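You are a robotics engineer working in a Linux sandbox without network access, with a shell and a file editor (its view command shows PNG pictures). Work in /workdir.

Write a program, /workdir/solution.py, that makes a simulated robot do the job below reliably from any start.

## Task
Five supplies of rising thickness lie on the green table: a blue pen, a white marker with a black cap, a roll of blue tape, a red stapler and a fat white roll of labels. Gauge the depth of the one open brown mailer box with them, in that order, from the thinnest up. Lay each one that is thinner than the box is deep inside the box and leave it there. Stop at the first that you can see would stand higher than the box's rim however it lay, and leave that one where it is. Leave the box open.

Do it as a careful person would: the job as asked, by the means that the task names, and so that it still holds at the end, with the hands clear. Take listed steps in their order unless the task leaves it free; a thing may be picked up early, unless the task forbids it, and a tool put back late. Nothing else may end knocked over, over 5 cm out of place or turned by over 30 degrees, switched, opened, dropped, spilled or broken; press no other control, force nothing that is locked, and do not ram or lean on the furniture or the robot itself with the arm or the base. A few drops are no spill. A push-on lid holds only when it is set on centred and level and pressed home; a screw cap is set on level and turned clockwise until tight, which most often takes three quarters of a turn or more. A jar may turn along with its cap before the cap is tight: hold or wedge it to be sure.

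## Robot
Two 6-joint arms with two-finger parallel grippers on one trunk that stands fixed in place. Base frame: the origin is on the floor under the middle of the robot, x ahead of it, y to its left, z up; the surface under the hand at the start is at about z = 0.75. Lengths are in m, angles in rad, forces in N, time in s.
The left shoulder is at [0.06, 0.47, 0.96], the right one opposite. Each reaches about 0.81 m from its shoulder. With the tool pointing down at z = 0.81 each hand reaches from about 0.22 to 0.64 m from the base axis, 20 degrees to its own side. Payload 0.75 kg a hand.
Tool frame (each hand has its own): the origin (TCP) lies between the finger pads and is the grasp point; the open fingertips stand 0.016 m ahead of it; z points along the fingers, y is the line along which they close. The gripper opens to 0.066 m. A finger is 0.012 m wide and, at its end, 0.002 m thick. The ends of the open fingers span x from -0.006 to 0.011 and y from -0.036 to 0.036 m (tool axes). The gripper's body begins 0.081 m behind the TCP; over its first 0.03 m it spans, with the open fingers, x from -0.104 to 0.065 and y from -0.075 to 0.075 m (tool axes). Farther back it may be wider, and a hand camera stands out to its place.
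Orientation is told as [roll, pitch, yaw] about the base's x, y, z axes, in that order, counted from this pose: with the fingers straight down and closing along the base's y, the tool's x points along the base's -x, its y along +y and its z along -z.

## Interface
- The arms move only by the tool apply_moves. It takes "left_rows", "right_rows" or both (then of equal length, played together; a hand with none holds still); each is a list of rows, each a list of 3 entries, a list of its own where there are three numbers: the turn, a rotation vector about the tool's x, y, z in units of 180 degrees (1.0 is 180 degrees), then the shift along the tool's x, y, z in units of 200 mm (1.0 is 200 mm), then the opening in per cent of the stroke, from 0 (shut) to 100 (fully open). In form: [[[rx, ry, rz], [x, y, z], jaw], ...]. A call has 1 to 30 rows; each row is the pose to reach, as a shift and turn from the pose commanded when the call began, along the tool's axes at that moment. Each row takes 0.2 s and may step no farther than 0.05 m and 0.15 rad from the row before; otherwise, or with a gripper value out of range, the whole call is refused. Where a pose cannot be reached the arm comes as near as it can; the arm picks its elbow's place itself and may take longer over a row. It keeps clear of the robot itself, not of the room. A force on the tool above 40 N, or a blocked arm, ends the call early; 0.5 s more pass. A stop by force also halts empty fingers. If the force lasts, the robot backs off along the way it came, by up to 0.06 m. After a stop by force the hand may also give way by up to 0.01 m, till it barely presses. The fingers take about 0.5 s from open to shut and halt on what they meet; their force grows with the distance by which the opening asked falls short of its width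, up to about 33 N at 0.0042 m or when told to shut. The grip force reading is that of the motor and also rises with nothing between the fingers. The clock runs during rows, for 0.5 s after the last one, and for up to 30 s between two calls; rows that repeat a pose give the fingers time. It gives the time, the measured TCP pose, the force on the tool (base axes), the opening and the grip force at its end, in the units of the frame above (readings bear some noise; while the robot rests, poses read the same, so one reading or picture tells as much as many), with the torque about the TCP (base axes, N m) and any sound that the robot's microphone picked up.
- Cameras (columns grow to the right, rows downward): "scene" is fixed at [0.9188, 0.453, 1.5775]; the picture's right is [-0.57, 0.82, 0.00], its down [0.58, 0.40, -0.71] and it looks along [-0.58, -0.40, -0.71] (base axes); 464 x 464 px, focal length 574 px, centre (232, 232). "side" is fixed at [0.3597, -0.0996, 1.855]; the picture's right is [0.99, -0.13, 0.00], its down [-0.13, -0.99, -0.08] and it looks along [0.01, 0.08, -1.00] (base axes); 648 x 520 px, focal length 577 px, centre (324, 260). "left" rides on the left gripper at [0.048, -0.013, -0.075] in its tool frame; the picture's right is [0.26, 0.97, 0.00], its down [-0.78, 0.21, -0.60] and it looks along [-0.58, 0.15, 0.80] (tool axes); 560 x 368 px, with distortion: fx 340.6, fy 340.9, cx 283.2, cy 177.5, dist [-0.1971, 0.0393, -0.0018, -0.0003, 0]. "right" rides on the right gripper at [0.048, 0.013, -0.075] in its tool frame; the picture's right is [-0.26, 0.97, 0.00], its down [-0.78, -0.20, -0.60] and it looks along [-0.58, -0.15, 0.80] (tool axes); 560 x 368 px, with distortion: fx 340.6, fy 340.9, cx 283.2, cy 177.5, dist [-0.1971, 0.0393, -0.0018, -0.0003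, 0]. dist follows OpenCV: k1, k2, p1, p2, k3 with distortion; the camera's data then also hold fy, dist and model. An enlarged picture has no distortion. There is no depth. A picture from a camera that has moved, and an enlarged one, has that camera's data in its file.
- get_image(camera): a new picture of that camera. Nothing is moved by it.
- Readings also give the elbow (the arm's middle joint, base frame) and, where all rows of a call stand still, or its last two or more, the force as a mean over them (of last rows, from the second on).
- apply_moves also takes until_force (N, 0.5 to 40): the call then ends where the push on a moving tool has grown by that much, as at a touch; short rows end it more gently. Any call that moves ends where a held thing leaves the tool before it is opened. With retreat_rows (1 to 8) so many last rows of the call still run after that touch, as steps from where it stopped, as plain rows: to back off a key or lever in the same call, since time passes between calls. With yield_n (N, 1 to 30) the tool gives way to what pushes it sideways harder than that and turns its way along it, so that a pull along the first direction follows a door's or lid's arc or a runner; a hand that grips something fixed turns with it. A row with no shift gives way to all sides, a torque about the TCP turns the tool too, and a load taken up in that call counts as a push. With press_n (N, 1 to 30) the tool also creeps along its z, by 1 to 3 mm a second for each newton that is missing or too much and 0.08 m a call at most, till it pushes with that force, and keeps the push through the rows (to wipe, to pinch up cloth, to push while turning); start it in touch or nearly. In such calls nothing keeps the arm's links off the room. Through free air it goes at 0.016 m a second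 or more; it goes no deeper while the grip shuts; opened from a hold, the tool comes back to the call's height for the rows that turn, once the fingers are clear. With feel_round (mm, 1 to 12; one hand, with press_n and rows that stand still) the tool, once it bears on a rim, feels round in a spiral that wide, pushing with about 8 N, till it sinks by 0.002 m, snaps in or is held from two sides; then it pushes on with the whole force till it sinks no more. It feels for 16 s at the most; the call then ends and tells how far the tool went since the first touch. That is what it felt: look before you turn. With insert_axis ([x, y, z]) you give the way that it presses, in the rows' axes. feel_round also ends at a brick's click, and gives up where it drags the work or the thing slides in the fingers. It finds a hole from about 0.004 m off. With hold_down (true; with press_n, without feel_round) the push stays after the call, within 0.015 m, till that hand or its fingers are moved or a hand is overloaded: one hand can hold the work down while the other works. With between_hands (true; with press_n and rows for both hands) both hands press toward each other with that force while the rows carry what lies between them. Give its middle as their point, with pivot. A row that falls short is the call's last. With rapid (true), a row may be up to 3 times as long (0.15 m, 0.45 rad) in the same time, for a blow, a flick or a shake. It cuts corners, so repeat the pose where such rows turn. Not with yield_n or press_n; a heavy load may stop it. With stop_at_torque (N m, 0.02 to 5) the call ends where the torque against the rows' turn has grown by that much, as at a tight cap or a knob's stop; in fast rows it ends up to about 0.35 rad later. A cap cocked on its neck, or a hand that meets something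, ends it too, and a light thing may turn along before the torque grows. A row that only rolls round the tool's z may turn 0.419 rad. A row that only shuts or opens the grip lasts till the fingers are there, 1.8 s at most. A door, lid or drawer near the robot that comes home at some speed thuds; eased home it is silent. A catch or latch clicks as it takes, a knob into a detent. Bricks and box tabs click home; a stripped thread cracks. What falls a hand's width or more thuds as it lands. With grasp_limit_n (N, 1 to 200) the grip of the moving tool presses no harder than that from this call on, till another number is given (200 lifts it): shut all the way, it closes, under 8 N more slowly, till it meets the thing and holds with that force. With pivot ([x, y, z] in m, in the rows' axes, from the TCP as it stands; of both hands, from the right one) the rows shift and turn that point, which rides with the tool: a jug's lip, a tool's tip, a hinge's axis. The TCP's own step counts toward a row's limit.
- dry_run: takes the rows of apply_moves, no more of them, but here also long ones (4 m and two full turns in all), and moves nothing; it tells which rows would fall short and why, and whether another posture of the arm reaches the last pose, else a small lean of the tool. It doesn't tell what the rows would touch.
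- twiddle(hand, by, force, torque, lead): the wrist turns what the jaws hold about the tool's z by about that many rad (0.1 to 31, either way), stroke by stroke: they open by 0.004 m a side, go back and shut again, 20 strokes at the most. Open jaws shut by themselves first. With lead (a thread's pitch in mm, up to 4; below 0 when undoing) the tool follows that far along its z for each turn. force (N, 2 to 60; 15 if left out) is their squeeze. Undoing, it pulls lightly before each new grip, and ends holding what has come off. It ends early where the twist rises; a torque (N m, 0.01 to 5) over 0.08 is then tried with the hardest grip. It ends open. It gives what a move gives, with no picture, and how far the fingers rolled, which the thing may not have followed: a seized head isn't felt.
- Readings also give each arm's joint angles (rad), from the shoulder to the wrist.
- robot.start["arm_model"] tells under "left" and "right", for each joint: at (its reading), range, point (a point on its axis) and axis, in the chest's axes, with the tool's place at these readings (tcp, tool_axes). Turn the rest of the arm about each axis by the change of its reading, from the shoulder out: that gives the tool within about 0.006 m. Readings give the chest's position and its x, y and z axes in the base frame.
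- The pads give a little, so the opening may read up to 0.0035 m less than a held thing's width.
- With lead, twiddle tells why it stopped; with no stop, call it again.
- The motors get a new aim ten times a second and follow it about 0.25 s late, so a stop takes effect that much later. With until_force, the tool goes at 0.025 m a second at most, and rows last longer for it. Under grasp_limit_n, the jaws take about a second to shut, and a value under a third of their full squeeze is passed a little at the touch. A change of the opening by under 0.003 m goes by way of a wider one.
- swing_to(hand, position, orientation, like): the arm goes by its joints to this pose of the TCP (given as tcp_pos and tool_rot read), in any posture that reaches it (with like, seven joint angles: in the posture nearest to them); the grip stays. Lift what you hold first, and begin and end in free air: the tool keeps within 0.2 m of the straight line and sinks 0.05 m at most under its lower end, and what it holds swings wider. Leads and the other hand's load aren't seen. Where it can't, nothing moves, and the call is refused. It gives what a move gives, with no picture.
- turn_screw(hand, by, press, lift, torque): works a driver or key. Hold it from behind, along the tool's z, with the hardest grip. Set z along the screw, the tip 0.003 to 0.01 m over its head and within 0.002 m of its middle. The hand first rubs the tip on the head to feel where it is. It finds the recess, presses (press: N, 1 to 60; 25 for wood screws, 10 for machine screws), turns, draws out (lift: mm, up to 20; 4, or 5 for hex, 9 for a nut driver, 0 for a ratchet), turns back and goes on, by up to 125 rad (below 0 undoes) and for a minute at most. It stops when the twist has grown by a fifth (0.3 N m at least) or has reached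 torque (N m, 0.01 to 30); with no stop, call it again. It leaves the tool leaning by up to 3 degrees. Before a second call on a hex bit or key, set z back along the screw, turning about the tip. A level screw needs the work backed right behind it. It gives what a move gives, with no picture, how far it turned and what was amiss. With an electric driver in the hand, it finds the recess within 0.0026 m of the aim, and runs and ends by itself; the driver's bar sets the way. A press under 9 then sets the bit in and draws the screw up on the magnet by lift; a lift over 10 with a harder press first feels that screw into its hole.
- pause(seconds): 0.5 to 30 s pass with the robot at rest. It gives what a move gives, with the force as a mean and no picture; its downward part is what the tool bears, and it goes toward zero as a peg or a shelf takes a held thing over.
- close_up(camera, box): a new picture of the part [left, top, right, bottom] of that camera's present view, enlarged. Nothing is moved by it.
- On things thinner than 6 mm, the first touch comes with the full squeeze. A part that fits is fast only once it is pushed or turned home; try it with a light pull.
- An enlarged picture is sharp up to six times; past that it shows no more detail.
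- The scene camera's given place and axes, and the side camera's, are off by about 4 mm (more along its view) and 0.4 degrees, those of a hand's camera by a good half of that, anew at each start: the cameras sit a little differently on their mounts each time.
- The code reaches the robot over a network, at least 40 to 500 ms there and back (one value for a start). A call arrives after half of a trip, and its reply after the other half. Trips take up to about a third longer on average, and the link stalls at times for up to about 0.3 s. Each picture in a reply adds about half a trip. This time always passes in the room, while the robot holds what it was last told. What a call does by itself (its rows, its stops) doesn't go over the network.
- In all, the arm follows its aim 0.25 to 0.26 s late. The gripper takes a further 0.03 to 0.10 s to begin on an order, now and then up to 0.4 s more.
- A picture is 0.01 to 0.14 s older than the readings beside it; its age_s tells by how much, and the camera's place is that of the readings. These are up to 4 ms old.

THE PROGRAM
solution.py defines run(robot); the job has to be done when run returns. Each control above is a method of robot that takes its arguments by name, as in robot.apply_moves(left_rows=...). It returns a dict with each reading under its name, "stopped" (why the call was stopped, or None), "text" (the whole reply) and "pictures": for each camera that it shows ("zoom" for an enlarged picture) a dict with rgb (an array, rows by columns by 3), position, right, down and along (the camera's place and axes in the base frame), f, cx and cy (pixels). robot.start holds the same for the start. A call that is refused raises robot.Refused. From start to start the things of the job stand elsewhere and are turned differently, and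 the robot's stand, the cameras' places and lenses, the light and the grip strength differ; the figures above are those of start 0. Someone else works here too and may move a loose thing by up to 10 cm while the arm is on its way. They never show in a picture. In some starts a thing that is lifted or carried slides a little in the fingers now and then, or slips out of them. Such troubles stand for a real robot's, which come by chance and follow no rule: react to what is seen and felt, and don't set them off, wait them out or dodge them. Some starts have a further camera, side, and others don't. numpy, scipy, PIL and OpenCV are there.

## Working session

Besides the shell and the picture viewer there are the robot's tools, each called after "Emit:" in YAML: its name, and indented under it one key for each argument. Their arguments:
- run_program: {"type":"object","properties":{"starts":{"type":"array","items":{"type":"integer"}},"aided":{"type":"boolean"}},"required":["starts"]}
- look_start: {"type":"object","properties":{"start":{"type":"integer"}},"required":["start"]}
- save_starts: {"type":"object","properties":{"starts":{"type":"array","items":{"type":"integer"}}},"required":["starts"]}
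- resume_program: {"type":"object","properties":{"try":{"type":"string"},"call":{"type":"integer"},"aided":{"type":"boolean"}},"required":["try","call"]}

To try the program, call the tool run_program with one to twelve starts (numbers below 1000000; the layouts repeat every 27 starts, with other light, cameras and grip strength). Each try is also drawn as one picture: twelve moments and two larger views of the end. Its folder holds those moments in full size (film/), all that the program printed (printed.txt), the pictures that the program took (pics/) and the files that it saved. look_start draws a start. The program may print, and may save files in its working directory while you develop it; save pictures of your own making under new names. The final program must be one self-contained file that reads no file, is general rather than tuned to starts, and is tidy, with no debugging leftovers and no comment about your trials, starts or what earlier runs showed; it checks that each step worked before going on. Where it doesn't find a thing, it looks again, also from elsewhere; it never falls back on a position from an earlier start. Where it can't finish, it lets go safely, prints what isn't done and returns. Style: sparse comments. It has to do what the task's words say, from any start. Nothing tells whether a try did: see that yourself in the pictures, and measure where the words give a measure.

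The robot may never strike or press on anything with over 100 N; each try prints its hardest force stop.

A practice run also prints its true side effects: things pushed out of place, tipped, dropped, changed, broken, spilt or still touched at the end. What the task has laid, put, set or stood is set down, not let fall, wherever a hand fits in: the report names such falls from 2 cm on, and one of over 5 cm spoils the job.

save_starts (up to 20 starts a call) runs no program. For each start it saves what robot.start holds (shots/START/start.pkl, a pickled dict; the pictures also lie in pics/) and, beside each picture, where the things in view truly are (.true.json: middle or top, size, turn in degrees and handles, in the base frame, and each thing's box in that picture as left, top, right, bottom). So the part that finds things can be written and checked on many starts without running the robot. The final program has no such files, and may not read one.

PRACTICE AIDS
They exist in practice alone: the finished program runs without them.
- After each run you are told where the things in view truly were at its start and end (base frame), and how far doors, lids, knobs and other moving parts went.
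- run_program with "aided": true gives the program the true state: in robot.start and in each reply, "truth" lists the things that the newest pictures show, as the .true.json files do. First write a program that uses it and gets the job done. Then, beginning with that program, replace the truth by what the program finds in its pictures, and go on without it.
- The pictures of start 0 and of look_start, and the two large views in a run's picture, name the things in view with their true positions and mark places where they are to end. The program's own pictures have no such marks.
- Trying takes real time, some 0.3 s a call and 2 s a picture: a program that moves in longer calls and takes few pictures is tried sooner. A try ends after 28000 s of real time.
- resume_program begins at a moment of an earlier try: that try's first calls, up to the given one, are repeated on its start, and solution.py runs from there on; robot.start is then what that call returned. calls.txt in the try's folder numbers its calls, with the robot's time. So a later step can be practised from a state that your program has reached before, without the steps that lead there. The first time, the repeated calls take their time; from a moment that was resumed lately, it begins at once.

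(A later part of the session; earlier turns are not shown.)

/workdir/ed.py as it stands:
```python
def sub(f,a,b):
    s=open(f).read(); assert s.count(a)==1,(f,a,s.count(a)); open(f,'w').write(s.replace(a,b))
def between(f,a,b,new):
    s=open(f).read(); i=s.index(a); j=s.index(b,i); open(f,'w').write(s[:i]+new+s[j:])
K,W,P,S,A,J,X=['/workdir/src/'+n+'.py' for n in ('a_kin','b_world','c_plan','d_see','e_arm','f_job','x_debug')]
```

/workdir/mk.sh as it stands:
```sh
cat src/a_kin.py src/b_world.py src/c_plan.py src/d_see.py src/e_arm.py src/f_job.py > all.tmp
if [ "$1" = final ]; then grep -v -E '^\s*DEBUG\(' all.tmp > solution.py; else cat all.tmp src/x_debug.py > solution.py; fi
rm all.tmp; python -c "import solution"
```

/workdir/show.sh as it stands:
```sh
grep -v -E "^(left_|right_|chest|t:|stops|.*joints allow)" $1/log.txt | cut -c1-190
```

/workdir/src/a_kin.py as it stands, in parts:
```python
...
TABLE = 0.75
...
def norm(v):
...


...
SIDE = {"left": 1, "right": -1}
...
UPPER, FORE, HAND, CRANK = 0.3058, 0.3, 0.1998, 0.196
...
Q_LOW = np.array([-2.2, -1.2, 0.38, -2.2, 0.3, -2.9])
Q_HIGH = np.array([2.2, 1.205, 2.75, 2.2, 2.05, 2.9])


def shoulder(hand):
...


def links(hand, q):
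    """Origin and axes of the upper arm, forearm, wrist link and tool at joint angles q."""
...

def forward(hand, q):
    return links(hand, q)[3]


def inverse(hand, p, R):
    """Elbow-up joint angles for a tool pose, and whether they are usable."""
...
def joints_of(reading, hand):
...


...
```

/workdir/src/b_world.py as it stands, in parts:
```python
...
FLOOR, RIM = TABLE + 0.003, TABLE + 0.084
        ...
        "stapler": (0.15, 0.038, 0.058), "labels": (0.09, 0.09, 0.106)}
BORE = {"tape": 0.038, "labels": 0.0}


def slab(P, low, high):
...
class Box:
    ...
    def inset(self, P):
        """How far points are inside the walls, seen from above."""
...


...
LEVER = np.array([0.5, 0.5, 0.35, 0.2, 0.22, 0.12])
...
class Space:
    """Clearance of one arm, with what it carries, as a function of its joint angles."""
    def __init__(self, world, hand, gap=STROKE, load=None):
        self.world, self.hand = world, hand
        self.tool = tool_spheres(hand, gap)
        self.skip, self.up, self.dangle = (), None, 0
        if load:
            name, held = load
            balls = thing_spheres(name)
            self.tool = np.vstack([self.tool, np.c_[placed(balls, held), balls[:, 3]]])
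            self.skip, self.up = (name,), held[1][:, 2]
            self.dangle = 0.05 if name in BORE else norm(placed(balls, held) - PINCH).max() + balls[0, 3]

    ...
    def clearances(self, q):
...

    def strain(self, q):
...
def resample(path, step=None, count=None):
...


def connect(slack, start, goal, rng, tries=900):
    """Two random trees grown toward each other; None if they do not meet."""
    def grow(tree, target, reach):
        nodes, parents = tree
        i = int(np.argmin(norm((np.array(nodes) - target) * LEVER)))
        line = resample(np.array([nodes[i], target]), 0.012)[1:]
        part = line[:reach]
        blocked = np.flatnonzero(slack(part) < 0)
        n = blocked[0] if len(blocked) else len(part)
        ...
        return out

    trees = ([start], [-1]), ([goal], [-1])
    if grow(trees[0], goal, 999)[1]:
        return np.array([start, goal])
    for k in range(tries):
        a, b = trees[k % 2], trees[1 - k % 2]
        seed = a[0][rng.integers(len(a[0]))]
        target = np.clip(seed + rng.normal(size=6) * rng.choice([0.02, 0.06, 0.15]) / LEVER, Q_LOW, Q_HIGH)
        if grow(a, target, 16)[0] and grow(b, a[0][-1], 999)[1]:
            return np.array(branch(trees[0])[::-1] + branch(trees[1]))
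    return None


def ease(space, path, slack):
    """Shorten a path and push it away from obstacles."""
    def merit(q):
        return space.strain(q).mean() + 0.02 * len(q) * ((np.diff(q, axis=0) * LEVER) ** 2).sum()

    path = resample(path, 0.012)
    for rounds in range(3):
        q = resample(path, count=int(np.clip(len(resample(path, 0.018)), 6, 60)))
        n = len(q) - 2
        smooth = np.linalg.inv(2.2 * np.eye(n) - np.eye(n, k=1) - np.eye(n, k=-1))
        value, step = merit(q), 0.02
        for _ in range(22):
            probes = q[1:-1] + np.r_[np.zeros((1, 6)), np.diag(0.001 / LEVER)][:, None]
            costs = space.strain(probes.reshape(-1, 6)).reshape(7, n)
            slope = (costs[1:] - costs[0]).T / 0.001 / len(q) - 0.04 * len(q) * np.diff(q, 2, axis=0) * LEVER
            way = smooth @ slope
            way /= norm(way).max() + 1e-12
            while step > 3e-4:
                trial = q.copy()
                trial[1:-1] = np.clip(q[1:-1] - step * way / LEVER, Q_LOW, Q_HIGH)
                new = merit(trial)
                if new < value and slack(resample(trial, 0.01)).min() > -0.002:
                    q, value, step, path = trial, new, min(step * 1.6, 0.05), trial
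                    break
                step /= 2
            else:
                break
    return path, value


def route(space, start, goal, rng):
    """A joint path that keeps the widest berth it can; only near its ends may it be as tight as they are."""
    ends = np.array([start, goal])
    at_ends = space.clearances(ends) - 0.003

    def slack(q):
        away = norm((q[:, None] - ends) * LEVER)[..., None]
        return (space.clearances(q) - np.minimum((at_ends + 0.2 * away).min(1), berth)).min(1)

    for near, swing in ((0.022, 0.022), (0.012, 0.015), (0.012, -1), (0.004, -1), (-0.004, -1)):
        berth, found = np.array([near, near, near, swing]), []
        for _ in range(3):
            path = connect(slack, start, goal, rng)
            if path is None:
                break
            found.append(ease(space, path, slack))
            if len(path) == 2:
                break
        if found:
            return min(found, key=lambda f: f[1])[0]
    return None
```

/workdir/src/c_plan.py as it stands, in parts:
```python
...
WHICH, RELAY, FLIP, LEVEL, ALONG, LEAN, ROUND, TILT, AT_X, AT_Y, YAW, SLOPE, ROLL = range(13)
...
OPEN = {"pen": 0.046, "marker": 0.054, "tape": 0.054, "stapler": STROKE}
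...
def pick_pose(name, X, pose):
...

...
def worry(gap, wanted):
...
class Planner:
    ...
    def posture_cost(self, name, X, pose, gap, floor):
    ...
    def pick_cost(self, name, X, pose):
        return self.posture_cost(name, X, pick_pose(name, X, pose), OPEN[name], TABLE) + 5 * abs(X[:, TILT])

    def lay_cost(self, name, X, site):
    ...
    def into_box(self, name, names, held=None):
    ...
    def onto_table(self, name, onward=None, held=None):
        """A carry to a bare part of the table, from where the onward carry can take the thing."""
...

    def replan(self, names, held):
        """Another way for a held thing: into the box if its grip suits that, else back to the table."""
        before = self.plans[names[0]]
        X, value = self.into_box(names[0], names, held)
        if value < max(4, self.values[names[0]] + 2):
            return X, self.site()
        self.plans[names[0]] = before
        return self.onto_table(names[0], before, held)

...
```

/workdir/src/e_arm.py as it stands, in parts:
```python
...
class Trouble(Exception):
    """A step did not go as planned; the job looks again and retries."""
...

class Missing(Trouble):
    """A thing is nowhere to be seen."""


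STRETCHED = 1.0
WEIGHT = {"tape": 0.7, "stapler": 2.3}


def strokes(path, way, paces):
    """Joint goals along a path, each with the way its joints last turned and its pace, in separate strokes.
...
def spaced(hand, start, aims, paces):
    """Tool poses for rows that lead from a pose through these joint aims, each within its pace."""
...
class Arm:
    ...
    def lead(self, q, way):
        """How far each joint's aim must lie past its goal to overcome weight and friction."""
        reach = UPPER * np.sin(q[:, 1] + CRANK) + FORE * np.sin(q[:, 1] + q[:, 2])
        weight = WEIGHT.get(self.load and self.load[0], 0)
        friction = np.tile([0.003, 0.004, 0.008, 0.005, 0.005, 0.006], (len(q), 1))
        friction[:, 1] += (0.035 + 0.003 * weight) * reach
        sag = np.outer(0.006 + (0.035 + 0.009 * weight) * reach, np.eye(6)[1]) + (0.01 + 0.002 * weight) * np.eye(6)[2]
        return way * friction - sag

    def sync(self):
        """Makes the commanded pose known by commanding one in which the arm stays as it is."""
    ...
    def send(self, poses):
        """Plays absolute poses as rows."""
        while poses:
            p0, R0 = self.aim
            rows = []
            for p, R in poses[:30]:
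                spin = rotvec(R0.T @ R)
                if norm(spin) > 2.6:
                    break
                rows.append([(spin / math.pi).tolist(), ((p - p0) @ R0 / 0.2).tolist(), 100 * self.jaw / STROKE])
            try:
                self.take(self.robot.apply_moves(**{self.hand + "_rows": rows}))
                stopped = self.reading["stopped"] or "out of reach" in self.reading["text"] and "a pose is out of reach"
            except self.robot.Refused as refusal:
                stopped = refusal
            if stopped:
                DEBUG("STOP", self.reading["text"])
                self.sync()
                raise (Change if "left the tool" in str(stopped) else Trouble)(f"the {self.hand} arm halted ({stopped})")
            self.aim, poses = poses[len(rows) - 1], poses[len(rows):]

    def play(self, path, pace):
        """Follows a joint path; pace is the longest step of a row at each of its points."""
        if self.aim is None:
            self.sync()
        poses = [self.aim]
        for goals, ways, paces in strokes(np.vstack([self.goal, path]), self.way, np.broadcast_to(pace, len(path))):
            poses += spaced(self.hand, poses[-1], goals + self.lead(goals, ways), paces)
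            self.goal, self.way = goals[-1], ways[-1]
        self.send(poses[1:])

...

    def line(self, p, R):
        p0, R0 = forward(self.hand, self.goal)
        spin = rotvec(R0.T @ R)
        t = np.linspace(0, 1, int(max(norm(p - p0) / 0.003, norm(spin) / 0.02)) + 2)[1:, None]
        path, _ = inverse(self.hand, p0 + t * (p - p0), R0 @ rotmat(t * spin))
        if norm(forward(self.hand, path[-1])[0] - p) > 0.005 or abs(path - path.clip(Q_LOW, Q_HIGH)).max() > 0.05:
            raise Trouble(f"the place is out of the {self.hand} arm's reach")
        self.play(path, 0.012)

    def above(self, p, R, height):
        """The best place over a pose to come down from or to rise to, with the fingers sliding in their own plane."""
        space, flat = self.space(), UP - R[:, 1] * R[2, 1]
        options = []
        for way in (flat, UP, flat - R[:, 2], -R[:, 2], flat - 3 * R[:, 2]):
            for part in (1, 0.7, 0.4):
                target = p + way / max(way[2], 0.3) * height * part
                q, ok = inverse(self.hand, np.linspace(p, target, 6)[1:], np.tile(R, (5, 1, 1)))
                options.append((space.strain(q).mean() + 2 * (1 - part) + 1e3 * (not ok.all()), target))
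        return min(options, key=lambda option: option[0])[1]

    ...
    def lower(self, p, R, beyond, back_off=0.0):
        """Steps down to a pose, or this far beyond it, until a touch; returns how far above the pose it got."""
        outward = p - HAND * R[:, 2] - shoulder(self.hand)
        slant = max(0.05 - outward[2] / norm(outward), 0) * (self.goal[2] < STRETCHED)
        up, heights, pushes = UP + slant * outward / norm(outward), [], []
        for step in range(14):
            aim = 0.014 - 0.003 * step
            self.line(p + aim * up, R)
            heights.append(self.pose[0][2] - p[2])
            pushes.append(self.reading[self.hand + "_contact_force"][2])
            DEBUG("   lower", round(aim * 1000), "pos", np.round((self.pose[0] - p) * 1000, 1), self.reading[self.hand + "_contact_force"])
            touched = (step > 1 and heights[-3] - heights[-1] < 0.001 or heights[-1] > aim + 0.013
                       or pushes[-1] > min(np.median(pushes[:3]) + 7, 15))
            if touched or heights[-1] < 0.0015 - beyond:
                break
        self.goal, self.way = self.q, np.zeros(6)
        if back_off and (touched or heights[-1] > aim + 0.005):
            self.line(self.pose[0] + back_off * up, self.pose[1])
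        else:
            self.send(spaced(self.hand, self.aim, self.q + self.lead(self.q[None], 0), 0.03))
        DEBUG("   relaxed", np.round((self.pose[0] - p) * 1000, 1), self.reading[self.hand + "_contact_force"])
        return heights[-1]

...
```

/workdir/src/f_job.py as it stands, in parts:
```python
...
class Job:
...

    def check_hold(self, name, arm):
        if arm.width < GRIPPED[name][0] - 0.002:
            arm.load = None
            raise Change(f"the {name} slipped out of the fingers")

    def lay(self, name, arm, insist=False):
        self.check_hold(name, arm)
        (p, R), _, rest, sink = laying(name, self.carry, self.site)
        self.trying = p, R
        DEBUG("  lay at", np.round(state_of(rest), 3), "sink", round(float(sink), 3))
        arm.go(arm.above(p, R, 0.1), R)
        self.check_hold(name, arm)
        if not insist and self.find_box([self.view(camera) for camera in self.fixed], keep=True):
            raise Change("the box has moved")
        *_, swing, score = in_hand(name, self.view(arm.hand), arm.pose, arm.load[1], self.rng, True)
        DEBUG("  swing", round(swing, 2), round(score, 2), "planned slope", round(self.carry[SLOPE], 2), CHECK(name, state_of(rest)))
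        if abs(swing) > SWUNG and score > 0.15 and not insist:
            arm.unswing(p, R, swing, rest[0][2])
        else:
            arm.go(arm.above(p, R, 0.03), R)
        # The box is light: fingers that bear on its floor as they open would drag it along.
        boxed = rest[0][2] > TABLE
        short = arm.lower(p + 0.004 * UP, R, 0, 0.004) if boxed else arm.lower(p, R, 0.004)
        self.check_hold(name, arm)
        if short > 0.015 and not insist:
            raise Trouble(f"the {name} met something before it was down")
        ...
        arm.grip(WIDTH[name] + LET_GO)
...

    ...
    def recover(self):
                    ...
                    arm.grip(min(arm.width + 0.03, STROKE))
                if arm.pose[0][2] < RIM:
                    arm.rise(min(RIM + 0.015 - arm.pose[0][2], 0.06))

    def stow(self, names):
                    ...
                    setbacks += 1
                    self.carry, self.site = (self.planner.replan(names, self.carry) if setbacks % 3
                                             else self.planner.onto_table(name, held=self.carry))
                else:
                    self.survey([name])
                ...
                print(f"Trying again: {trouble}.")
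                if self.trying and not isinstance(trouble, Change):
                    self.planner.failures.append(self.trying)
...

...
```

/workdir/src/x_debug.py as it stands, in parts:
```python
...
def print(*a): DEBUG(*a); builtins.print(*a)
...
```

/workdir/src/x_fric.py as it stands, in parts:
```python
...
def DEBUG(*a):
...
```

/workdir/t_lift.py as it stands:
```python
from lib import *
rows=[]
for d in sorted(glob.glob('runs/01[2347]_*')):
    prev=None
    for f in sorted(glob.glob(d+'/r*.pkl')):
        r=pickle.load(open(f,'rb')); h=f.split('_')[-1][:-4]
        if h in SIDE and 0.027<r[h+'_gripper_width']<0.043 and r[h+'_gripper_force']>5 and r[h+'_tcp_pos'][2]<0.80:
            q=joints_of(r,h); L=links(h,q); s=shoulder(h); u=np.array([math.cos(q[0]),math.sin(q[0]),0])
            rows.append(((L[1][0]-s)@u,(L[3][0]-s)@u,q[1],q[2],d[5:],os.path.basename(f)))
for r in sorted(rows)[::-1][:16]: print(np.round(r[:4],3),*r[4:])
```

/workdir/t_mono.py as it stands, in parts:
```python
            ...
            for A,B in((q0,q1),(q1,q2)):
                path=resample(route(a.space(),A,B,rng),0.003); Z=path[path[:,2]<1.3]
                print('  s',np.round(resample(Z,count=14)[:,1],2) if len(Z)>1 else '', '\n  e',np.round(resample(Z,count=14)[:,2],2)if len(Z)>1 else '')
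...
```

```bash
cd /workdir && sed -i "s/and r\[h+'_tcp_pos'\]\[2\]<0.80:/and r[h+'_tcp_pos'][2]<0.80 and r.get('box') is not None and Box(*r['box']).inset(np.array(r[h+'_tcp_pos']))<0:/" t_lift.py && python t_lift.py;  sh show.sh runs/017_start25 | sed -n '/===== stapler/,$p' | grep -v "lower" | cut -c1-150 | sed -n 1,60p
```

```text
[0.579 0.66  1.061 0.792] 014_start24 r127_right.pkl
[0.576 0.629 1.063 0.827] 013_start16 r201_right.pkl
[0.572 0.602 1.04  0.867] 017_start25 r291_right.pkl
[0.572 0.637 1.018 0.866] 013_start5 r147_left.pkl
[0.57  0.588 1.03  0.887] 014_start25 r272_right.pkl
[0.561 0.666 0.997 0.967] 013_start20 r231_left.pkl
[0.557 0.614 0.942 1.   ] 012_start2 r219_left.pkl
[0.542 0.645 0.956 1.117] 013_start14 r265_right.pkl
[0.536 0.602 0.913 1.162] 014_start21 r119_left.pkl
[0.533 0.535 0.859 1.183] 012_start4 r187_right.pkl
[0.517 0.516 0.822 1.293] 014_start17 r263_right.pkl
[0.511 0.477 0.831 1.33 ] 013_start20 r213_right.pkl
[0.489 0.532 0.723 1.457] 017_start9 r253_left.pkl
[0.463 0.369 0.691 1.599] 017_start25 r384_left.pkl
[0.457 0.537 0.642 1.628] 017_start9 r236_right.pkl
[0.454 0.445 0.635 1.642] 013_start14 r282_left.pkl
===== stapler
go right room [  10.   73.   31. 1012.] ends [10. 97.] len 1242 True
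      [264 side t=503 cpu=158]
      [265 scene t=503 cpu=158]
box [ 0.627 -0.04 ] [101.1 112.2] 0.0791 0.53 False | err [-6. -6.] 0.1 lid 112.2
  spot tape [ 0.662 -0.121  0.     0.75 ] 1.38 | err [-7. -0.] 0 tilt 0 z [0.753, 0.778]
  spot stapler [ 0.32  -0.361  0.541  0.75 ] 1.07 | err [-6.  2.] 0 tilt 0 z [0.75, 0.782]
  spot labels [ 0.314 -0.489  0.     0.75 ] 1.15 | err [-6. -1.] 0 tilt 0 z [0.75, 0.856]
  spot marker [0.648 0.044 5.107 0.75 ] 1.42 | err [-7.  2.] -1 tilt 36 z [0.748, 0.775]
  spot pen [ 0.556 -0.01   5.264  0.75 ] 1.11 | err [-9.  3.] -0 tilt 54 z [0.749, 0.765]
   plan stapler [ 0.908  1.     0.79   0.576  0.01  -0.611  0.    -0.011  0.099  0.024 -2.915 -0.12   0.063] 5.12
   relay stapler [-0.812  0.    -0.277 -0.156 -0.001  0.164  0.     0.    -0.071  0.079 -1.628  0.     0.   ] 0.05
go right room [  22.   38.  111. 1012.] ends [97. 22.] len 642 True
      [267 right t=513 cpu=164]
  follow stapler [ 6.5 -6.5  1.9  5.2] 0.47 0.59 | err [ 0. -4.] 2 tilt 0 z [0.75, 0.782]
   relaxed [ 3.3 -0.1 -0. ] [-3.3, 0.4, 0.5]
  width 0.0374 short -0.0
      [278 right t=524 cpu=164]
   in hand [-0.87 -2.37 -1.17  0.02 -0.04] [-0.02  0.09  0.03  0.1   0.1   0.16  0.15  0.11  0.15  0.13  0.15  0.15  0.13  0.09  0.05]
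  lay at [ 0.289  0.089 -1.628  0.75 ] sink 0.0
go right room [14. 37. 65. 21.] ends [35. 14.] len 882 True
      [281 side t=538 cpu=171]
      [282 scene t=538 cpu=171]
box [ 0.627 -0.041] [100.9 112.2] 0.079 0.53 False | err [-6. -7.] -0.1 lid 112.2
      [283 right t=538 cpu=171]
   in hand [-0.71  0.3  -4.76  0.1   0.  ] [-0.03 -0.01 -0.01  0.01  0.06  0.13  0.16  0.18  0.15  0.15 -0.06 -0.12 -0.16 -0.18 -0.18]
  swing 0.1 0.18 planned slope 0.0 | err [ 1. 13.] 1 tilt 3 z [0.848, 0.886]
go right room [14. 35. 60. 92.] ends [14. 38.] len 96 True
   relaxed [ 3.5 -1.9 -2.7] [-3.7, -5.3, -0.3]
      [291 right t=547 cpu=172]
  before release 0.0374 | err [-2. -4.] 1 tilt 3 z [0.75, 0.789]
      [294 right t=550 cpu=172]
  follow stapler [ 3.7 -0.3  1.4  3.2] 0.52 0.52 | err [ 2. -5.] 2 tilt 0 z [0.75, 0.782]
go right room [  23.   22.   65. 1012.] ends [23. 97.] len 819 True
      [297 side t=558 cpu=172]
      [298 scene t=558 cpu=172]
box [ 0.627 -0.041] [100.9 112.2] 0.0788 0.53 False | err [-6. -7.] -0.1 lid 112.2
  spot tape [ 0.662 -0.121  0.     0.75 ] 1.39 | err [-7. -0.] 0 tilt 0 z [0.753, 0.778]
  spot stapler [0.283 0.087 4.624 0.75 ] 1.39 | err [-8. -6.] -1 tilt 0 z [0.75, 0.782]
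  spot labels [ 0.315 -0.489  0.     0.75 ] 1.15 | err [-5. -1.] 0 tilt 0 z [0.75, 0.856]
  spot marker [0.648 0.044 5.107 0.75 ] 1.43 | err [-7.  2.] -1 tilt 36 z [0.748, 0.775]
  spot pen [ 0.556 -0.01   5.265  0.75 ] 1.11 | err [-9.  3.] -0 tilt 54 z [0.749, 0.765]
   plan stapler [ 0.908 -1.     0.79   0.576  0.007 -0.617  0.    -0.     0.1    0.024 -2.923 -0.091  0.094] 3.84
go left room [  45.   39.   98. 1012.] ends [124.  61.] len 582 True
      [301 left t=570 cpu=177]
  follow stapler [ 6.3  2.9 -0.9  4. ] 0.3 0.56 | err [-2. -3.] -2 tilt 0 z [0.75, 0.782]
   relaxed [ 1.9 -3.2 -1.5] [-3.5, 3.9, -1.5]
  width 0.0349 short -0.8
      [312 left t=580 cpu=177]
   in hand [21.5  -1.75 -0.71 -0.01 -0.03] [0.04 0.1  0.1  0.13 0.12 0.13 0.13 0.12 0.09 0.18 0.19 0.19 0.19 0.17 0.18]
  lay at [ 0.604  0.019 -1.17   0.753] sink 0.007
go left room [29. 39. 18. 44.] ends [49. 29.] len 807 True
      [315 side t=592 cpu=182]
      [316 scene t=592 cpu=182]
box [ 0.627 -0.041] [100.8 112.2] 0.0788 0.45 False | err [-6. -7.] -0.2 lid 112.2
      [317 left t=592 cpu=183]
   in hand [ 1.71 -0.07 -0.22 -0.24  0.  ] [-0.2  -0.21 -0.1  -0.1  -0.02  0.07  0.07  0.05  0.05  0.04 -0.1  -0.11 -0.14 -0.14 -0.15]
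  swing -0.24 0.07 planned slope -0.09 | err [  6. -10.] -2 tilt 7 z [0.844, 0.891]
go left room [18. 40. 18. 55.] ends [29. 18.] len 201 True
   TEXT 318 stopped in row 5 (left hand): the force on the tool passed its limit at 40 N (the readings are from after the stop); the commanded pose is
```

```bash
cd /workdir && cat > p1.py <<'EOF'
from ed import *
sub(A,'STRETCHED = 1.0\n','')
sub(K,'''Q_HIGH = np.array([2.2, 1.205, 2.75, 2.2, 2.05, 2.9])
''','''Q_HIGH = np.array([2.2, 1.205, 2.75, 2.2, 2.05, 2.9])
STRETCHED = 1.0
''')
sub(W,'''        self.skip, self.up, self.dangle = (), None, 0
''','''        self.skip, self.up, self.dangle = (), None, 0
        self.limits = np.array([Q_LOW, Q_HIGH])
''')
sub(W,'def connect(slack, start, goal, rng, tries=900):','def connect(slack, start, goal, limits, rng, tries=900):')
sub(W,'rng.choice([0.02, 0.06, 0.15]) / LEVER, Q_LOW, Q_HIGH)','rng.choice([0.02, 0.06, 0.15]) / LEVER, *limits)')
sub(W,'np.clip(q[1:-1] - step * way / LEVER, Q_LOW, Q_HIGH)','np.clip(q[1:-1] - step * way / LEVER, *space.limits)')
sub(W,'connect(slack, start, goal, rng)\n','connect(slack, start, goal, space.limits, rng)\n')
sub(A,'''class Missing(Trouble):''','''class Halt(Trouble):
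    """The robot has cut a move short because of the force that it reads."""


class Missing(Trouble):''')
sub(A,'''                raise (Change if "left the tool" in str(stopped) else Trouble)(f"the {self.hand} arm halted ({stopped})")
''','''                kind = Change if "left the tool" in str(stopped) else Halt if "force" in str(stopped) else Trouble
                raise kind(f"the {self.hand} arm halted ({stopped})")
''')
between(A,'    def play(self, path, pace):','    def line(self, p, R):','''    def play(self, path, pace, resumes=3):
        """Follows a joint path; pace is the longest step of a row at each of its points."""
        if self.aim is None:
            self.sync()
        poses, pace = [self.aim], np.broadcast_to(pace, len(path))
        for goals, ways, paces in strokes(np.vstack([self.goal, path]), self.way, pace):
            poses += spaced(self.hand, poses[-1], goals + self.lead(goals, ways), paces)
            self.goal, self.way = goals[-1], ways[-1]
        try:
            self.send(poses[1:])
        except Halt:
            k = norm((path - self.q) * LEVER).argmin()
            if not resumes or self.q[2] > STRETCHED + 0.1 or self.pose[0][2] < FLOOR + 0.025:
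                raise
            fading = np.maximum(1 - np.arange(1, len(path) - k + 1) / min(len(path) - k, 10), 0)
            self.play(path[k:] + np.outer(fading, self.q - path[k]), pace[k:], resumes - 1)

    def space(self):
        return Space(self.world, self.hand, max(self.width, self.jaw), self.load)

    def laden(self, q):
        """Whether the shoulder would be too weak to raise the load in this posture."""
        return self.load is not None and self.load[0] == HEAVY and q[2] < STRETCHED

    def go(self, p, R):
        space, q = self.space(), np.clip(inverse(self.hand, p, R)[0], Q_LOW, Q_HIGH)
        if self.laden(q):
            space.limits[:, 1] = min(q[1], self.goal[1]) if self.laden(self.goal) else Q_LOW[1], max(q[1], self.goal[1])
        path = route(space, self.goal, q, self.rng)
        if path is None:
            raise Trouble(f"there is no free path for the {self.hand} arm")
        path = resample(path, 0.003)
        room = ndimage.minimum_filter1d(space.clearances(path)[:, :3].min(1), 15)
        DEBUG("go", self.hand, "room", (space.clearances(path).min(0) * 1000).round(), "ends", (space.clearances(path[[0, -1]])[:, 0] * 1000).round(), "len", len(path) * 3, "s e", np.round(q[1:3], 2))
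        self.play(path, np.clip(room * 0.7, 0.01, 0.036))

''')
sub(A,'''                options.append((space.strain(q).mean() + 2 * (1 - part) + 1e3 * (not ok.all()), target))
''','''                droop = max(q[-1, 1] - q[0, 1] + 0.55 * height, 0) * self.laden(q[0])
                options.append((space.strain(q).mean() + 2 * (1 - part) + 20 * droop + 1e3 * (not ok.all()), target))
''')
sub(A,'''        if back_off and (touched or heights[-1] > aim + 0.005):
            self.line(self.pose[0] + back_off * up, self.pose[1])
        else:
            self.send(spaced(self.hand, self.aim, self.q + self.lead(self.q[None], 0), 0.03))
''','''        with suppress(Halt):
            if back_off and (touched or heights[-1] > aim + 0.005):
                self.line(self.pose[0] + back_off * up, self.pose[1])
            else:
                self.send(spaced(self.hand, self.aim, self.q + self.lead(self.q[None], 0), 0.03))
''')
sub(A,'''WEIGHT = {"tape": 0.7, "stapler": 2.3}
''','''WEIGHT = {"tape": 0.7, "stapler": 2.3}
''')
sub(K,'''BORE = {''','''BORE = {''') if False else None
sub(W,'''BORE = {"tape": 0.038, "labels": 0.0}
''','''BORE = {"tape": 0.038, "labels": 0.0}
HEAVY = "stapler"
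''')
sub(P,'''        return self.posture_cost(name, X, pick_pose(name, X, pose), OPEN[name], TABLE) + 5 * abs(X[:, TILT])
''','''        p, R = pick_pose(name, X, pose)
        shoulders = np.where(X[:, [WHICH]] > 0, shoulder("left"), shoulder("right"))
        burden = worry(0.6 - norm((p - HAND * R[..., 2] - shoulders)[:, :2]), 0.08) * (name == HEAVY)
        return self.posture_cost(name, X, (p, R), OPEN[name], TABLE) + 5 * abs(X[:, TILT]) + burden
''')
sub(P,'''    def replan(self, names, held):
        """Another way for a held thing: into the box if its grip suits that, else back to the table."""
        before = self.plans[names[0]]
        X, value = self.into_box(names[0], names, held)
        if value < max(4, self.values[names[0]] + 2):''','''    def replan(self, names, held, committed):
        """Another way for a held thing: into the box if its grip suits that, else back to the table."""
        before = self.plans[names[0]]
        X, value = self.into_box(names[0], names, held)
        if value < max(4, self.values[names[0]] + (12 if committed else 2)):''')
sub(J,'''        arm.go(arm.above(p, R, 0.1), R)
        self.check_hold''','''        if not arm.laden(arm.q):
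            arm.go(arm.above(p, R, 0.1), R)
        self.check_hold''')
sub(J,'''                if arm.pose[0][2] < RIM:''','''                if arm.pose[0][2] < RIM and not arm.laden(arm.q):''')
sub(J,'''                    self.carry, self.site = (self.planner.replan(names, self.carry) if setbacks % 3
                                             else self.planner.onto_table(name, held=self.carry))
''','''                    committed = arm.laden(arm.q) and self.world.box.inset(arm.pose[0]) > 0
                    self.carry, self.site = (self.planner.replan(names, self.carry, committed)
                                             if setbacks % 3 or committed
                                             else self.planner.onto_table(name, held=self.carry))
''')
sub(J,'''                if self.trying and not isinstance(trouble, Change):''','''                if self.trying and not isinstance(trouble, (Change, Halt)):''')
EOF
python p1.py && sh mk.sh && sed -i 's/path=resample(route(a.space(),A,B,rng),0.003)/sp=a.space(); sp.limits[:,1]=(min(A[1],B[1]) if A[2]<1 else -1.2),max(A[1],B[1]); path=resample(route(sp,A,B,rng),0.003); print((sp.clearances(path).min(0)*1000).round(),(sp.clearances(path[[0,-1]])[:,0]*1000).round())/' t_mono.py && python t_mono.py 3 9 25 17 26 19
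```

```text
== 3
 pick [0.445 1.98 ]
[30. 36. 42. 38.] [54. 34.]
  s [0.52 0.56 0.6  0.65 0.7  0.74 0.79 0.83 0.86 0.9  0.93 0.97 1.   1.04] 
  e [1.3  1.22 1.15 1.08 1.02 0.95 0.89 0.83 0.76 0.71 0.66 0.62 0.59 0.56]
[10. 45. 38. 50.] [34. 10.]
  s [1.04 1.04 1.04 1.04 1.04 1.04 1.04 1.04 1.05 1.06 1.07 1.07 1.08 1.09] 
  e [0.56 0.56 0.55 0.55 0.57 0.58 0.59 0.6  0.62 0.64 0.65 0.67 0.69 0.71]
  end [1.131 0.724]
== 9
 relay pick [0.355 2.379] lay [1.016 0.974]
 pick [0.739 1.417]
[21. 42. 57. 20.] [55. 21.]
  s [0.47 0.35 0.26 0.22 0.19 0.16 0.15 0.2  0.33 0.48 0.63 0.77 0.91 1.03] 
  e [1.3  1.21 1.08 0.96 0.89 0.84 0.82 0.82 0.83 0.8  0.77 0.74 0.69 0.64]
[11. 45. 42. 43.] [21. 11.]
  s [1.03 1.03 1.03 1.03 1.03 1.03 1.03 1.03 1.03 1.04 1.05 1.07 1.09 1.11] 
  e [0.64 0.62 0.59 0.58 0.56 0.58 0.59 0.61 0.62 0.63 0.64 0.67 0.69 0.71]
  end [1.165 0.703]
== 25
 relay pick [0.28  2.381] lay [1.066 0.8  ]
 pick [0.817 1.26 ]
[33. 40. 42. 20.] [54. 41.]
  s [0.76 0.71 0.56 0.41 0.28 0.25 0.24 0.28 0.37 0.46 0.58 0.71 0.89 1.01] 
  e [1.24 1.3  1.29 1.24 1.16 1.02 0.9  0.83 0.78 0.71 0.62 0.58 0.57 0.58]
[22. 43. 45. 50.] [41. 22.]
  s [1.01 1.01 1.01 1.01 1.01 1.01 1.01 1.01 1.02 1.03 1.04 1.05 1.06 1.07] 
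  e [0.58 0.58 0.58 0.59 0.6  0.61 0.62 0.63 0.64 0.65 0.67 0.68 0.69 0.7 ]
  end [1.115 0.714]
== 17
 relay pick [0.415 2.11 ] lay [0.837 1.26 ]
 pick [0.672 1.535]
[26. 40. 65. 28.] [60. 26.]
  s [0.48 0.41 0.34 0.29 0.26 0.27 0.32 0.38 0.46 0.53 0.62 0.74 0.86 0.98] 
  e [1.3  1.18 1.05 0.93 0.81 0.73 0.7  0.69 0.71 0.72 0.72 0.73 0.71 0.68]
[18. 45. 47. 47.] [26. 18.]
  s [0.98 0.98 0.98 0.98 0.98 0.98 0.98 0.98 0.98 0.98 1.   1.01 1.03 1.05] 
  e [0.68 0.66 0.63 0.61 0.59 0.61 0.63 0.65 0.67 0.69 0.71 0.73 0.75 0.77]
  end [1.099 0.774]
== 26
 relay pick [0.416 1.99 ] lay [0.495 1.842]
 pick [0.94  1.063]
[12. 40. 76.  6.] [12. 23.]
  s [0.88 0.86 0.83 0.8  0.76 0.73 0.7  0.66 0.63 0.6  0.57 0.54 0.51 0.48] 
  e [1.05 1.05 1.05 1.05 1.06 1.08 1.1  1.12 1.15 1.17 1.2  1.23 1.27 1.3 ]
[-47.  38.  76. -46.] [ 23. -47.]
  s  
  e 
  end [0.459 2.018]
== 19
 pick [0.507 1.859]
[36. 40. 37. 38.] [57. 36.]
  s [0.52 0.53 0.55 0.58 0.61 0.65 0.69 0.73 0.78 0.82 0.86 0.9  0.95 1.  ] 
  e [1.29 1.22 1.14 1.07 1.01 0.96 0.9  0.84 0.79 0.73 0.68 0.63 0.58 0.54]
[21. 38. 37. 43.] [36. 21.]
  s [1.   1.   1.   1.   1.   1.   1.   1.   1.01 1.02 1.02 1.03 1.03 1.04] 
  e [0.54 0.55 0.56 0.57 0.58 0.6  0.61 0.62 0.63 0.65 0.66 0.68 0.69 0.7 ]
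  end [1.075 0.727]
```

```bash
cd /workdir && cat > t_lift.py <<'EOF'
from lib import *
rows=[]
for d in sorted(glob.glob('runs/01[2347]_*')):
    last=None
    for f in sorted(glob.glob(d+'/r*.pkl')):
        r=pickle.load(open(f,'rb')); h=f.split('_')[-1][:-4]
        if h not in SIDE: continue
        hold=0.027<r[h+'_gripper_width']<0.043 and r[h+'_gripper_force']>20
        q=joints_of(r,h); L=links(h,q); s=shoulder(h); u=np.array([math.cos(q[0]),math.sin(q[0]),0])
        if last and hold and r[h+'_tcp_pos'][2]>0.82: rows.append(last)
        last=((L[1][0]-s)@u,(L[3][0]-s)@u,q[1],q[2],d[5:],os.path.basename(f)) if hold and r[h+'_tcp_pos'][2]<0.80 else None
for r in sorted(rows)[::-1][:10]: print(np.round(r[:4],3),*r[4:])
EOF
python t_lift.py; python t_plan.py 26 26 26 | grep -E "stapler|=="
```

```text
[0.572 0.637 1.018 0.866] 013_start5 r147_left.pkl
[0.561 0.666 0.997 0.967] 013_start20 r231_left.pkl
[0.557 0.614 0.942 1.   ] 012_start2 r219_left.pkl
[0.536 0.602 0.913 1.162] 014_start21 r119_left.pkl
[0.489 0.532 0.723 1.457] 017_start9 r253_left.pkl
[0.454 0.445 0.635 1.642] 013_start14 r282_left.pkl
[0.453 0.519 0.682 1.646] 014_start17 r282_left.pkl
[0.443 0.385 0.62  1.698] 013_start26 r195_right.pkl
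[0.433 0.391 0.613 1.747] 013_start15 r124_right.pkl
[0.426 0.37  0.564 1.777] 013_start12 r175_right.pkl
== 26 87.0
stapler right  wall  19 lid  33 sink  11 gap  3 near  27 e 0.72 val  2.77 lv 1 u  -0 lean  0.50 sl  0.15 ro  0.08 | pick  0.33 tilt  0.02 
== 26 87.0
stapler right  wall  20 lid  34 sink  13 gap  3 near  27 e 0.72 val  2.68 lv 1 u   2 lean  0.45 sl  0.19 ro  0.10 | pick  0.35 tilt  0.02 
== 26 87.0
stapler left   wall  23 lid  37 sink  14 gap  3 near  25 e 0.94 val  3.01 lv 1 u   0 lean  0.46 sl  0.19 ro  0.00 | pick  0.01 tilt  0.00 RELAY
```

```bash
cd /workdir && cat > p2.py <<'EOF'
from ed import *
sub(K,'''def forward(hand, q):''','''def overhang(q):
    """How far out from the shoulder the wrist is, seen from above."""
    return UPPER * np.sin(q[..., 1] + CRANK) + FORE * np.sin(q[..., 1] + q[..., 2])


def forward(hand, q):''')
sub(A,'''        reach = UPPER * np.sin(q[:, 1] + CRANK) + FORE * np.sin(q[:, 1] + q[:, 2])
        weight = WEIGHT.get(self.load and self.load[0], 0)
''','''        reach, weight = overhang(q), WEIGHT.get(self.load and self.load[0], 0)
''')
sub(A,'''        """Whether the shoulder would be too weak to raise the load in this posture."""
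        return self.load is not None and self.load[0] == HEAVY and q[2] < STRETCHED''','''        """Whether the shoulder may be too weak to raise the load in this posture."""
        return self.load is not None and self.load[0] == HEAVY and overhang(q) > 0.565''')
sub(J,'''        if not arm.laden(arm.q):
            arm.go(arm.above(p, R, 0.1), R)
''','''        if not self.committed(arm):
            arm.go(arm.above(p, R, 0.1), R)
''')
sub(J,'''                if arm.pose[0][2] < RIM and not arm.laden(arm.q):''','''                if arm.pose[0][2] < RIM and not self.committed(arm):''')
sub(J,'''                    committed = arm.laden(arm.q) and self.world.box.inset(arm.pose[0]) > 0
''','''                    committed = self.committed(arm)
''')
sub(J,'''    def check_hold(self, name, arm):''','''    def committed(self, arm):
        """Whether the hand is over the box with a load that it can only take down from there."""
        return arm.laden(arm.q) and self.world.box.inset(arm.pose[0]) > 0

    def check_hold(self, name, arm):''')
EOF
python p2.py && sh mk.sh
```

```text
(no output)
```

Emit:
run_program:
  starts: [3,25,9,1]
  aided: true

```text
start 3: the program ran to its end; ended at 645 s after 281 calls; force stops 12, the hardest at 40 N; side effects: none; picture: runs/022_start3/film.png
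truly, at the start (base frame, m): pen middle [0.329, 0.115, 0.755], turned -45.0 degrees; mailer box top [0.67, -0.006, 0.753], turned 89.0 degrees; marker pen middle [0.408, -0.096, 0.759], turned 179.0 degrees; masking tape middle [0.37, 0.3, 0.762], turned 114.0 degrees; stapler middle [0.304, -0.224, 0.766], turned -15.0 degrees; mailer box lid middle [0.463, -0.001, 0.97], turned to 112.2 degrees (shut 0.0, open 112.0); front flap middle [0.395, 0.0, 1.148], turned to 90.0 degrees (shut 0.0, open 90.0); dust flap middle [0.491, -0.169, 0.981], turned to 0.0 degrees (shut 0.0, open 60.0); stapler arm middle [0.305, -0.224, 0.791], turned to -0.0 degrees (shut 0.0, open 9.0); dust flap middle [0.498, 0.165, 0.981], turned to 0.0 degrees (shut 0.0, open 60.0); label roll middle [0.37, -0.369, 0.803], turned -90.0 degrees; mailer box middle [0.669, -0.006, 0.792], turned 89.0 degrees
truly, at the end (base frame, m): pen middle [0.611, -0.061, 0.758], turned 47.0 degrees; mailer box top [0.67, -0.006, 0.753], turned 89.0 degrees; marker pen middle [0.666, 0.043, 0.761], turned -3.0 degrees; masking tape middle [0.686, 0.08, 0.776], turned 156.0 degrees; stapler middle [0.392, -0.264, 0.766], turned -17.0 degrees; stapler arm middle [0.393, -0.265, 0.791], turned to -0.0 degrees (shut 0.0, open 9.0); label roll middle [0.37, -0.369, 0.803], turned -90.0 degrees; front flap middle [0.391, 0.0, 1.147], turned to 90.1 degrees (shut 0.0, open 90.0); dust flap middle [0.489, -0.167, 0.981], turned to -3.5 degrees (shut 0.0, open 60.0); dust flap middle [0.497, 0.166, 0.981], turned to 0.7 degrees (shut 0.0, open 60.0); mailer box lid middle [0.461, -0.001, 0.97], turned to 112.8 degrees (shut 0.0, open 112.0)
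truly, parts that move: mailer box lid turns from 0 (shut) to 112 (open) degrees: 112.2 at the start, 112.2 to 112.8 on the way, 112.8 at the end; front flap turns from 0 (shut) to 90 (open) degrees: 90 at the start, 0 to 90.1 on the way, 90.1 at the end; dust flap turns from 0 (shut) to 60 (open) degrees: 0 at the start, -3 to 0 on the way, -3 at the end; stapler arm turns from 0 (shut) to 9 (open) degrees: -0 at the start, -0 to -0 on the way, -0 at the end; dust flap turns from 0 (shut) to 60 (open) degrees: 0 at the start, 0 to 0.4 on the way, 0.4 at the end; front flap turns from 0 (shut) to 90 (open) degrees: 90 at the start, 90 to 90 on the way, 90 at the end; front flap turns from 0 (shut) to 90 (open) degrees: 0 at the start, 0 to 0 on the way, 0 at the end; front flap turns from 0 (shut) to 90 (open) degrees: 90 at the start, 90 to 90.1 on the way, 90.1 at the end
The box is 80 mm deep: it takes the pen, marker, tape, stapler.
Trying again: the stapler has moved.
Trying again: the fingers did not get the stapler.
Trying again: the stapler has moved.
Trying again: the stapler has moved.
Trying again: the stapler has moved.
Trying again: the stapler has moved.
Trying again: the stapler has moved.
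Trying again: the stapler has moved.
Trying again: the stapler has moved.
Trying again: the stapler has moved.
Trying again: the stapler has moved.
Trying again: the stapler has moved.
Not done: not in the box: stapler

start 25: the program ran to its end; ended at 592 s after 264 calls; force stops 0; side effects: none; picture: runs/022_start25/film.png
truly, at the start (base frame, m): pen middle [0.352, 0.035, 0.755], turned -11.0 degrees; mailer box top [0.633, -0.034, 0.753], turned 101.0 degrees; marker pen middle [0.23, -0.057, 0.759], turned -79.0 degrees; masking tape middle [0.398, 0.296, 0.762], turned 122.0 degrees; stapler middle [0.326, -0.363, 0.766], turned 31.0 degrees; dust flap middle [0.429, 0.097, 0.981], turned to 0.0 degrees (shut 0.0, open 60.0); front flap middle [0.363, -0.087, 1.148], turned to 90.0 degrees (shut 0.0, open 90.0); mailer box lid middle [0.429, -0.074, 0.97], turned to 112.2 degrees (shut 0.0, open 112.0); dust flap middle [0.493, -0.232, 0.981], turned to 0.0 degrees (shut 0.0, open 60.0); mailer box middle [0.632, -0.034, 0.792], turned 101.0 degrees; bagged navy top middle [0.617, 0.427, 0.782], turned -88.0 degrees; stapler arm middle [0.327, -0.362, 0.791], turned to -0.0 degrees (shut 0.0, open 9.0)
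truly, at the end (base frame, m): pen middle [0.656, 0.043, 0.757], turned -71.0 degrees; mailer box top [0.633, -0.034, 0.753], turned 101.0 degrees; marker pen middle [0.698, 0.066, 0.762], turned -65.0 degrees; masking tape middle [0.573, -0.036, 0.765], turned 78.0 degrees; stapler middle [0.684, -0.087, 0.769], turned -121.0 degrees; front flap middle [0.362, -0.087, 1.148], turned to 90.0 degrees (shut 0.0, open 90.0); dust flap middle [0.428, 0.097, 0.981], turned to 0.1 degrees (shut 0.0, open 60.0); mailer box lid middle [0.429, -0.074, 0.97], turned to 112.4 degrees (shut 0.0, open 112.0); label roll middle [0.32, -0.488, 0.803], turned -90.0 degrees; dust flap middle [0.492, -0.232, 0.981], turned to 0.1 degrees (shut 0.0, open 60.0)
truly, parts that move: dust flap turns from 0 (shut) to 60 (open) degrees: 0 at the start, 0 to 0.1 on the way, 0.1 at the end; front flap turns from 0 (shut) to 90 (open) degrees: 90 at the start, 0 to 90 on the way, 90 at the end; mailer box lid turns from 0 (shut) to 112 (open) degrees: 112.2 at the start, 112.2 to 112.4 on the way, 112.4 at the end; dust flap turns from 0 (shut) to 60 (open) degrees: 0 at the start, 0 to 0.1 on the way, 0.1 at the end; stapler arm turns from 0 (shut) to 9 (open) degrees: -0 at the start, -0 to 0.1 on the way, -0 at the end; front flap turns from 0 (shut) to 90 (open) degrees: 90 at the start, 90 to 90 on the way, 90 at the end; front flap turns from 0 (shut) to 90 (open) degrees: 0 at the start, 0 to 0 on the way, 0 at the end; front flap turns from 0 (shut) to 90 (open) degrees: 0 at the start, 0 to 0 on the way, 0 at the end
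The box is 79 mm deep: it takes the pen, marker, tape, stapler.
Done.

start 9: the program ran to its end; ended at 1028 s after 559 calls; force stops 0; side effects: none; picture: runs/022_start9/film.png
truly, at the start (base frame, m): pen middle [0.313, 0.076, 0.755], turned 15.0 degrees; mailer box top [0.685, -0.004, 0.753], turned 95.0 degrees; marker pen middle [0.406, -0.085, 0.759], turned 168.0 degrees; masking tape middle [0.297, 0.353, 0.762], turned -91.0 degrees; stapler middle [0.247, -0.288, 0.766], turned -47.0 degrees; front flap middle [0.4, -0.031, 1.144], turned to 87.2 degrees (shut 0.0, open 90.0); dust flap middle [0.489, 0.146, 0.98], turned to 0.0 degrees (shut 0.0, open 60.0); dust flap middle [0.52, -0.187, 0.98], turned to 0.2 degrees (shut 0.0, open 60.0); mailer box lid middle [0.473, -0.024, 0.968], turned to 114.4 degrees (shut 0.0, open 112.0); stapler arm middle [0.248, -0.289, 0.791], turned to -0.0 degrees (shut 0.0, open 9.0); label roll middle [0.353, -0.45, 0.803], turned -90.0 degrees
truly, at the end (base frame, m): pen middle [0.67, -0.11, 0.757], turned -13.0 degrees; mailer box top [0.682, -0.001, 0.753], turned 96.0 degrees; marker pen middle [0.615, 0.046, 0.762], turned 134.0 degrees; masking tape middle [0.263, 0.153, 0.762], turned 150.0 degrees; stapler middle [0.247, -0.288, 0.766], turned -47.0 degrees; front flap middle [0.195, -0.049, 0.866], turned to 89.4 degrees (shut 0.0, open 90.0); stapler arm middle [0.248, -0.289, 0.791], turned to -0.0 degrees (shut 0.0, open 9.0); dust flap middle [0.372, 0.134, 0.878], turned to -4.1 degrees (shut 0.0, open 60.0); dust flap middle [0.405, -0.196, 0.878], turned to 0.5 degrees (shut 0.0, open 60.0); mailer box lid middle [0.383, -0.03, 0.845], turned to 175.0 degrees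 (shut 0.0, open 112.0); label roll middle [0.353, -0.45, 0.803], turned -90.0 degrees
truly, parts that move: front flap turns from 0 (shut) to 90 (open) degrees: 87.2 at the start, 0 to 89.4 on the way, 89.4 at the end; dust flap turns from 0 (shut) to 60 (open) degrees: 0 at the start, -0.6 to 0.1 on the way, -0.6 at the end; dust flap turns from 0 (shut) to 60 (open) degrees: 0.2 at the start, 0.2 to 0.3 on the way, 0.3 at the end; mailer box lid turns from 0 (shut) to 112 (open) degrees: 114.4 at the start, 114.4 to 175 on the way, 175 at the end; stapler arm turns from 0 (shut) to 9 (open) degrees: -0 at the start, -0 to -0 on the way, -0 at the end; dust flap turns from 0 (shut) to 60 (open) degrees: 0 at the start, 0 to 0.1 on the way, 0.1 at the end; front flap turns from 0 (shut) to 90 (open) degrees: 87.2 at the start, 87.2 to 87.2 on the way, 87.2 at the end; front flap turns from 0 (shut) to 90 (open) degrees: 0 at the start, 0 to 0 on the way, 0 at the end
The box is 79 mm deep: it takes the pen, marker, tape, stapler.
Trying again: the pen is not where it was seen.
Not done: not in the box: tape, stapler

start 1: the program ran to its end; ended at 342 s after 176 calls; force stops 0; side effects: none; picture: runs/022_start1/film.png
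truly, at the start (base frame, m): pen middle [0.285, 0.078, 0.755], turned -77.0 degrees; mailer box top [0.633, -0.056, 0.753], turned -178.0 degrees; marker pen middle [0.33, -0.141, 0.759], turned -107.0 degrees; masking tape middle [0.245, 0.222, 0.762], turned 3.0 degrees; stapler middle [0.36, -0.356, 0.766], turned -50.0 degrees; dust flap middle [0.471, -0.237, 0.981], turned to 0.0 degrees (shut 0.0, open 60.0); mailer box lid middle [0.639, -0.263, 0.97], turned to 112.2 degrees (shut 0.0, open 112.0); stapler arm middle [0.361, -0.357, 0.791], turned to -0.0 degrees (shut 0.0, open 9.0); front flap middle [0.642, -0.331, 1.148], turned to 90.0 degrees (shut 0.0, open 90.0); mailer box middle [0.633, -0.057, 0.792], turned -178.0 degrees; bagged navy top middle [0.617, 0.327, 0.782], turned -88.0 degrees; label roll middle [0.245, -0.55, 0.803], turned -90.0 degrees; dust flap middle [0.806, -0.226, 0.981], turned to 0.0 degrees (shut 0.0, open 60.0)
truly, at the end (base frame, m): pen middle [0.616, -0.115, 0.757], turned -151.0 degrees; mailer box top [0.633, -0.056, 0.753], turned -178.0 degrees; marker pen middle [0.571, -0.001, 0.761], turned 16.0 degrees; masking tape middle [0.656, -0.126, 0.772], turned 44.0 degrees; stapler middle [0.57, -0.061, 0.769], turned 15.0 degrees; dust flap middle [0.471, -0.237, 0.981], turned to 0.2 degrees (shut 0.0, open 60.0); label roll middle [0.245, -0.55, 0.803], turned -90.0 degrees
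truly, parts that move: dust flap turns from 0 (shut) to 60 (open) degrees: 0 at the start, 0 to 0.2 on the way, 0.2 at the end; mailer box lid turns from 0 (shut) to 112 (open) degrees: 112.2 at the start, 112.2 to 112.3 on the way, 112.3 at the end; stapler arm turns from 0 (shut) to 9 (open) degrees: -0 at the start, -0 to 0.2 on the way, -0 at the end; front flap turns from 0 (shut) to 90 (open) degrees: 90 at the start, 0 to 90 on the way, 90 at the end; dust flap turns from 0 (shut) to 60 (open) degrees: 0 at the start, 0 to 0.1 on the way, 0.1 at the end; dust flap turns from 0 (shut) to 60 (open) degrees: 0 at the start, 0 to 0.2 on the way, 0.2 at the end; mailer box lid turns from 0 (shut) to 112 (open) degrees: 112.2 at the start, 112.2 to 112.3 on the way, 112.3 at the end; front flap turns from 0 (shut) to 90 (open) degrees: 0 at the start, 0 to 0 on the way, 0 at the end
The box is 80 mm deep: it takes the pen, marker, tape, stapler.
Done.
```

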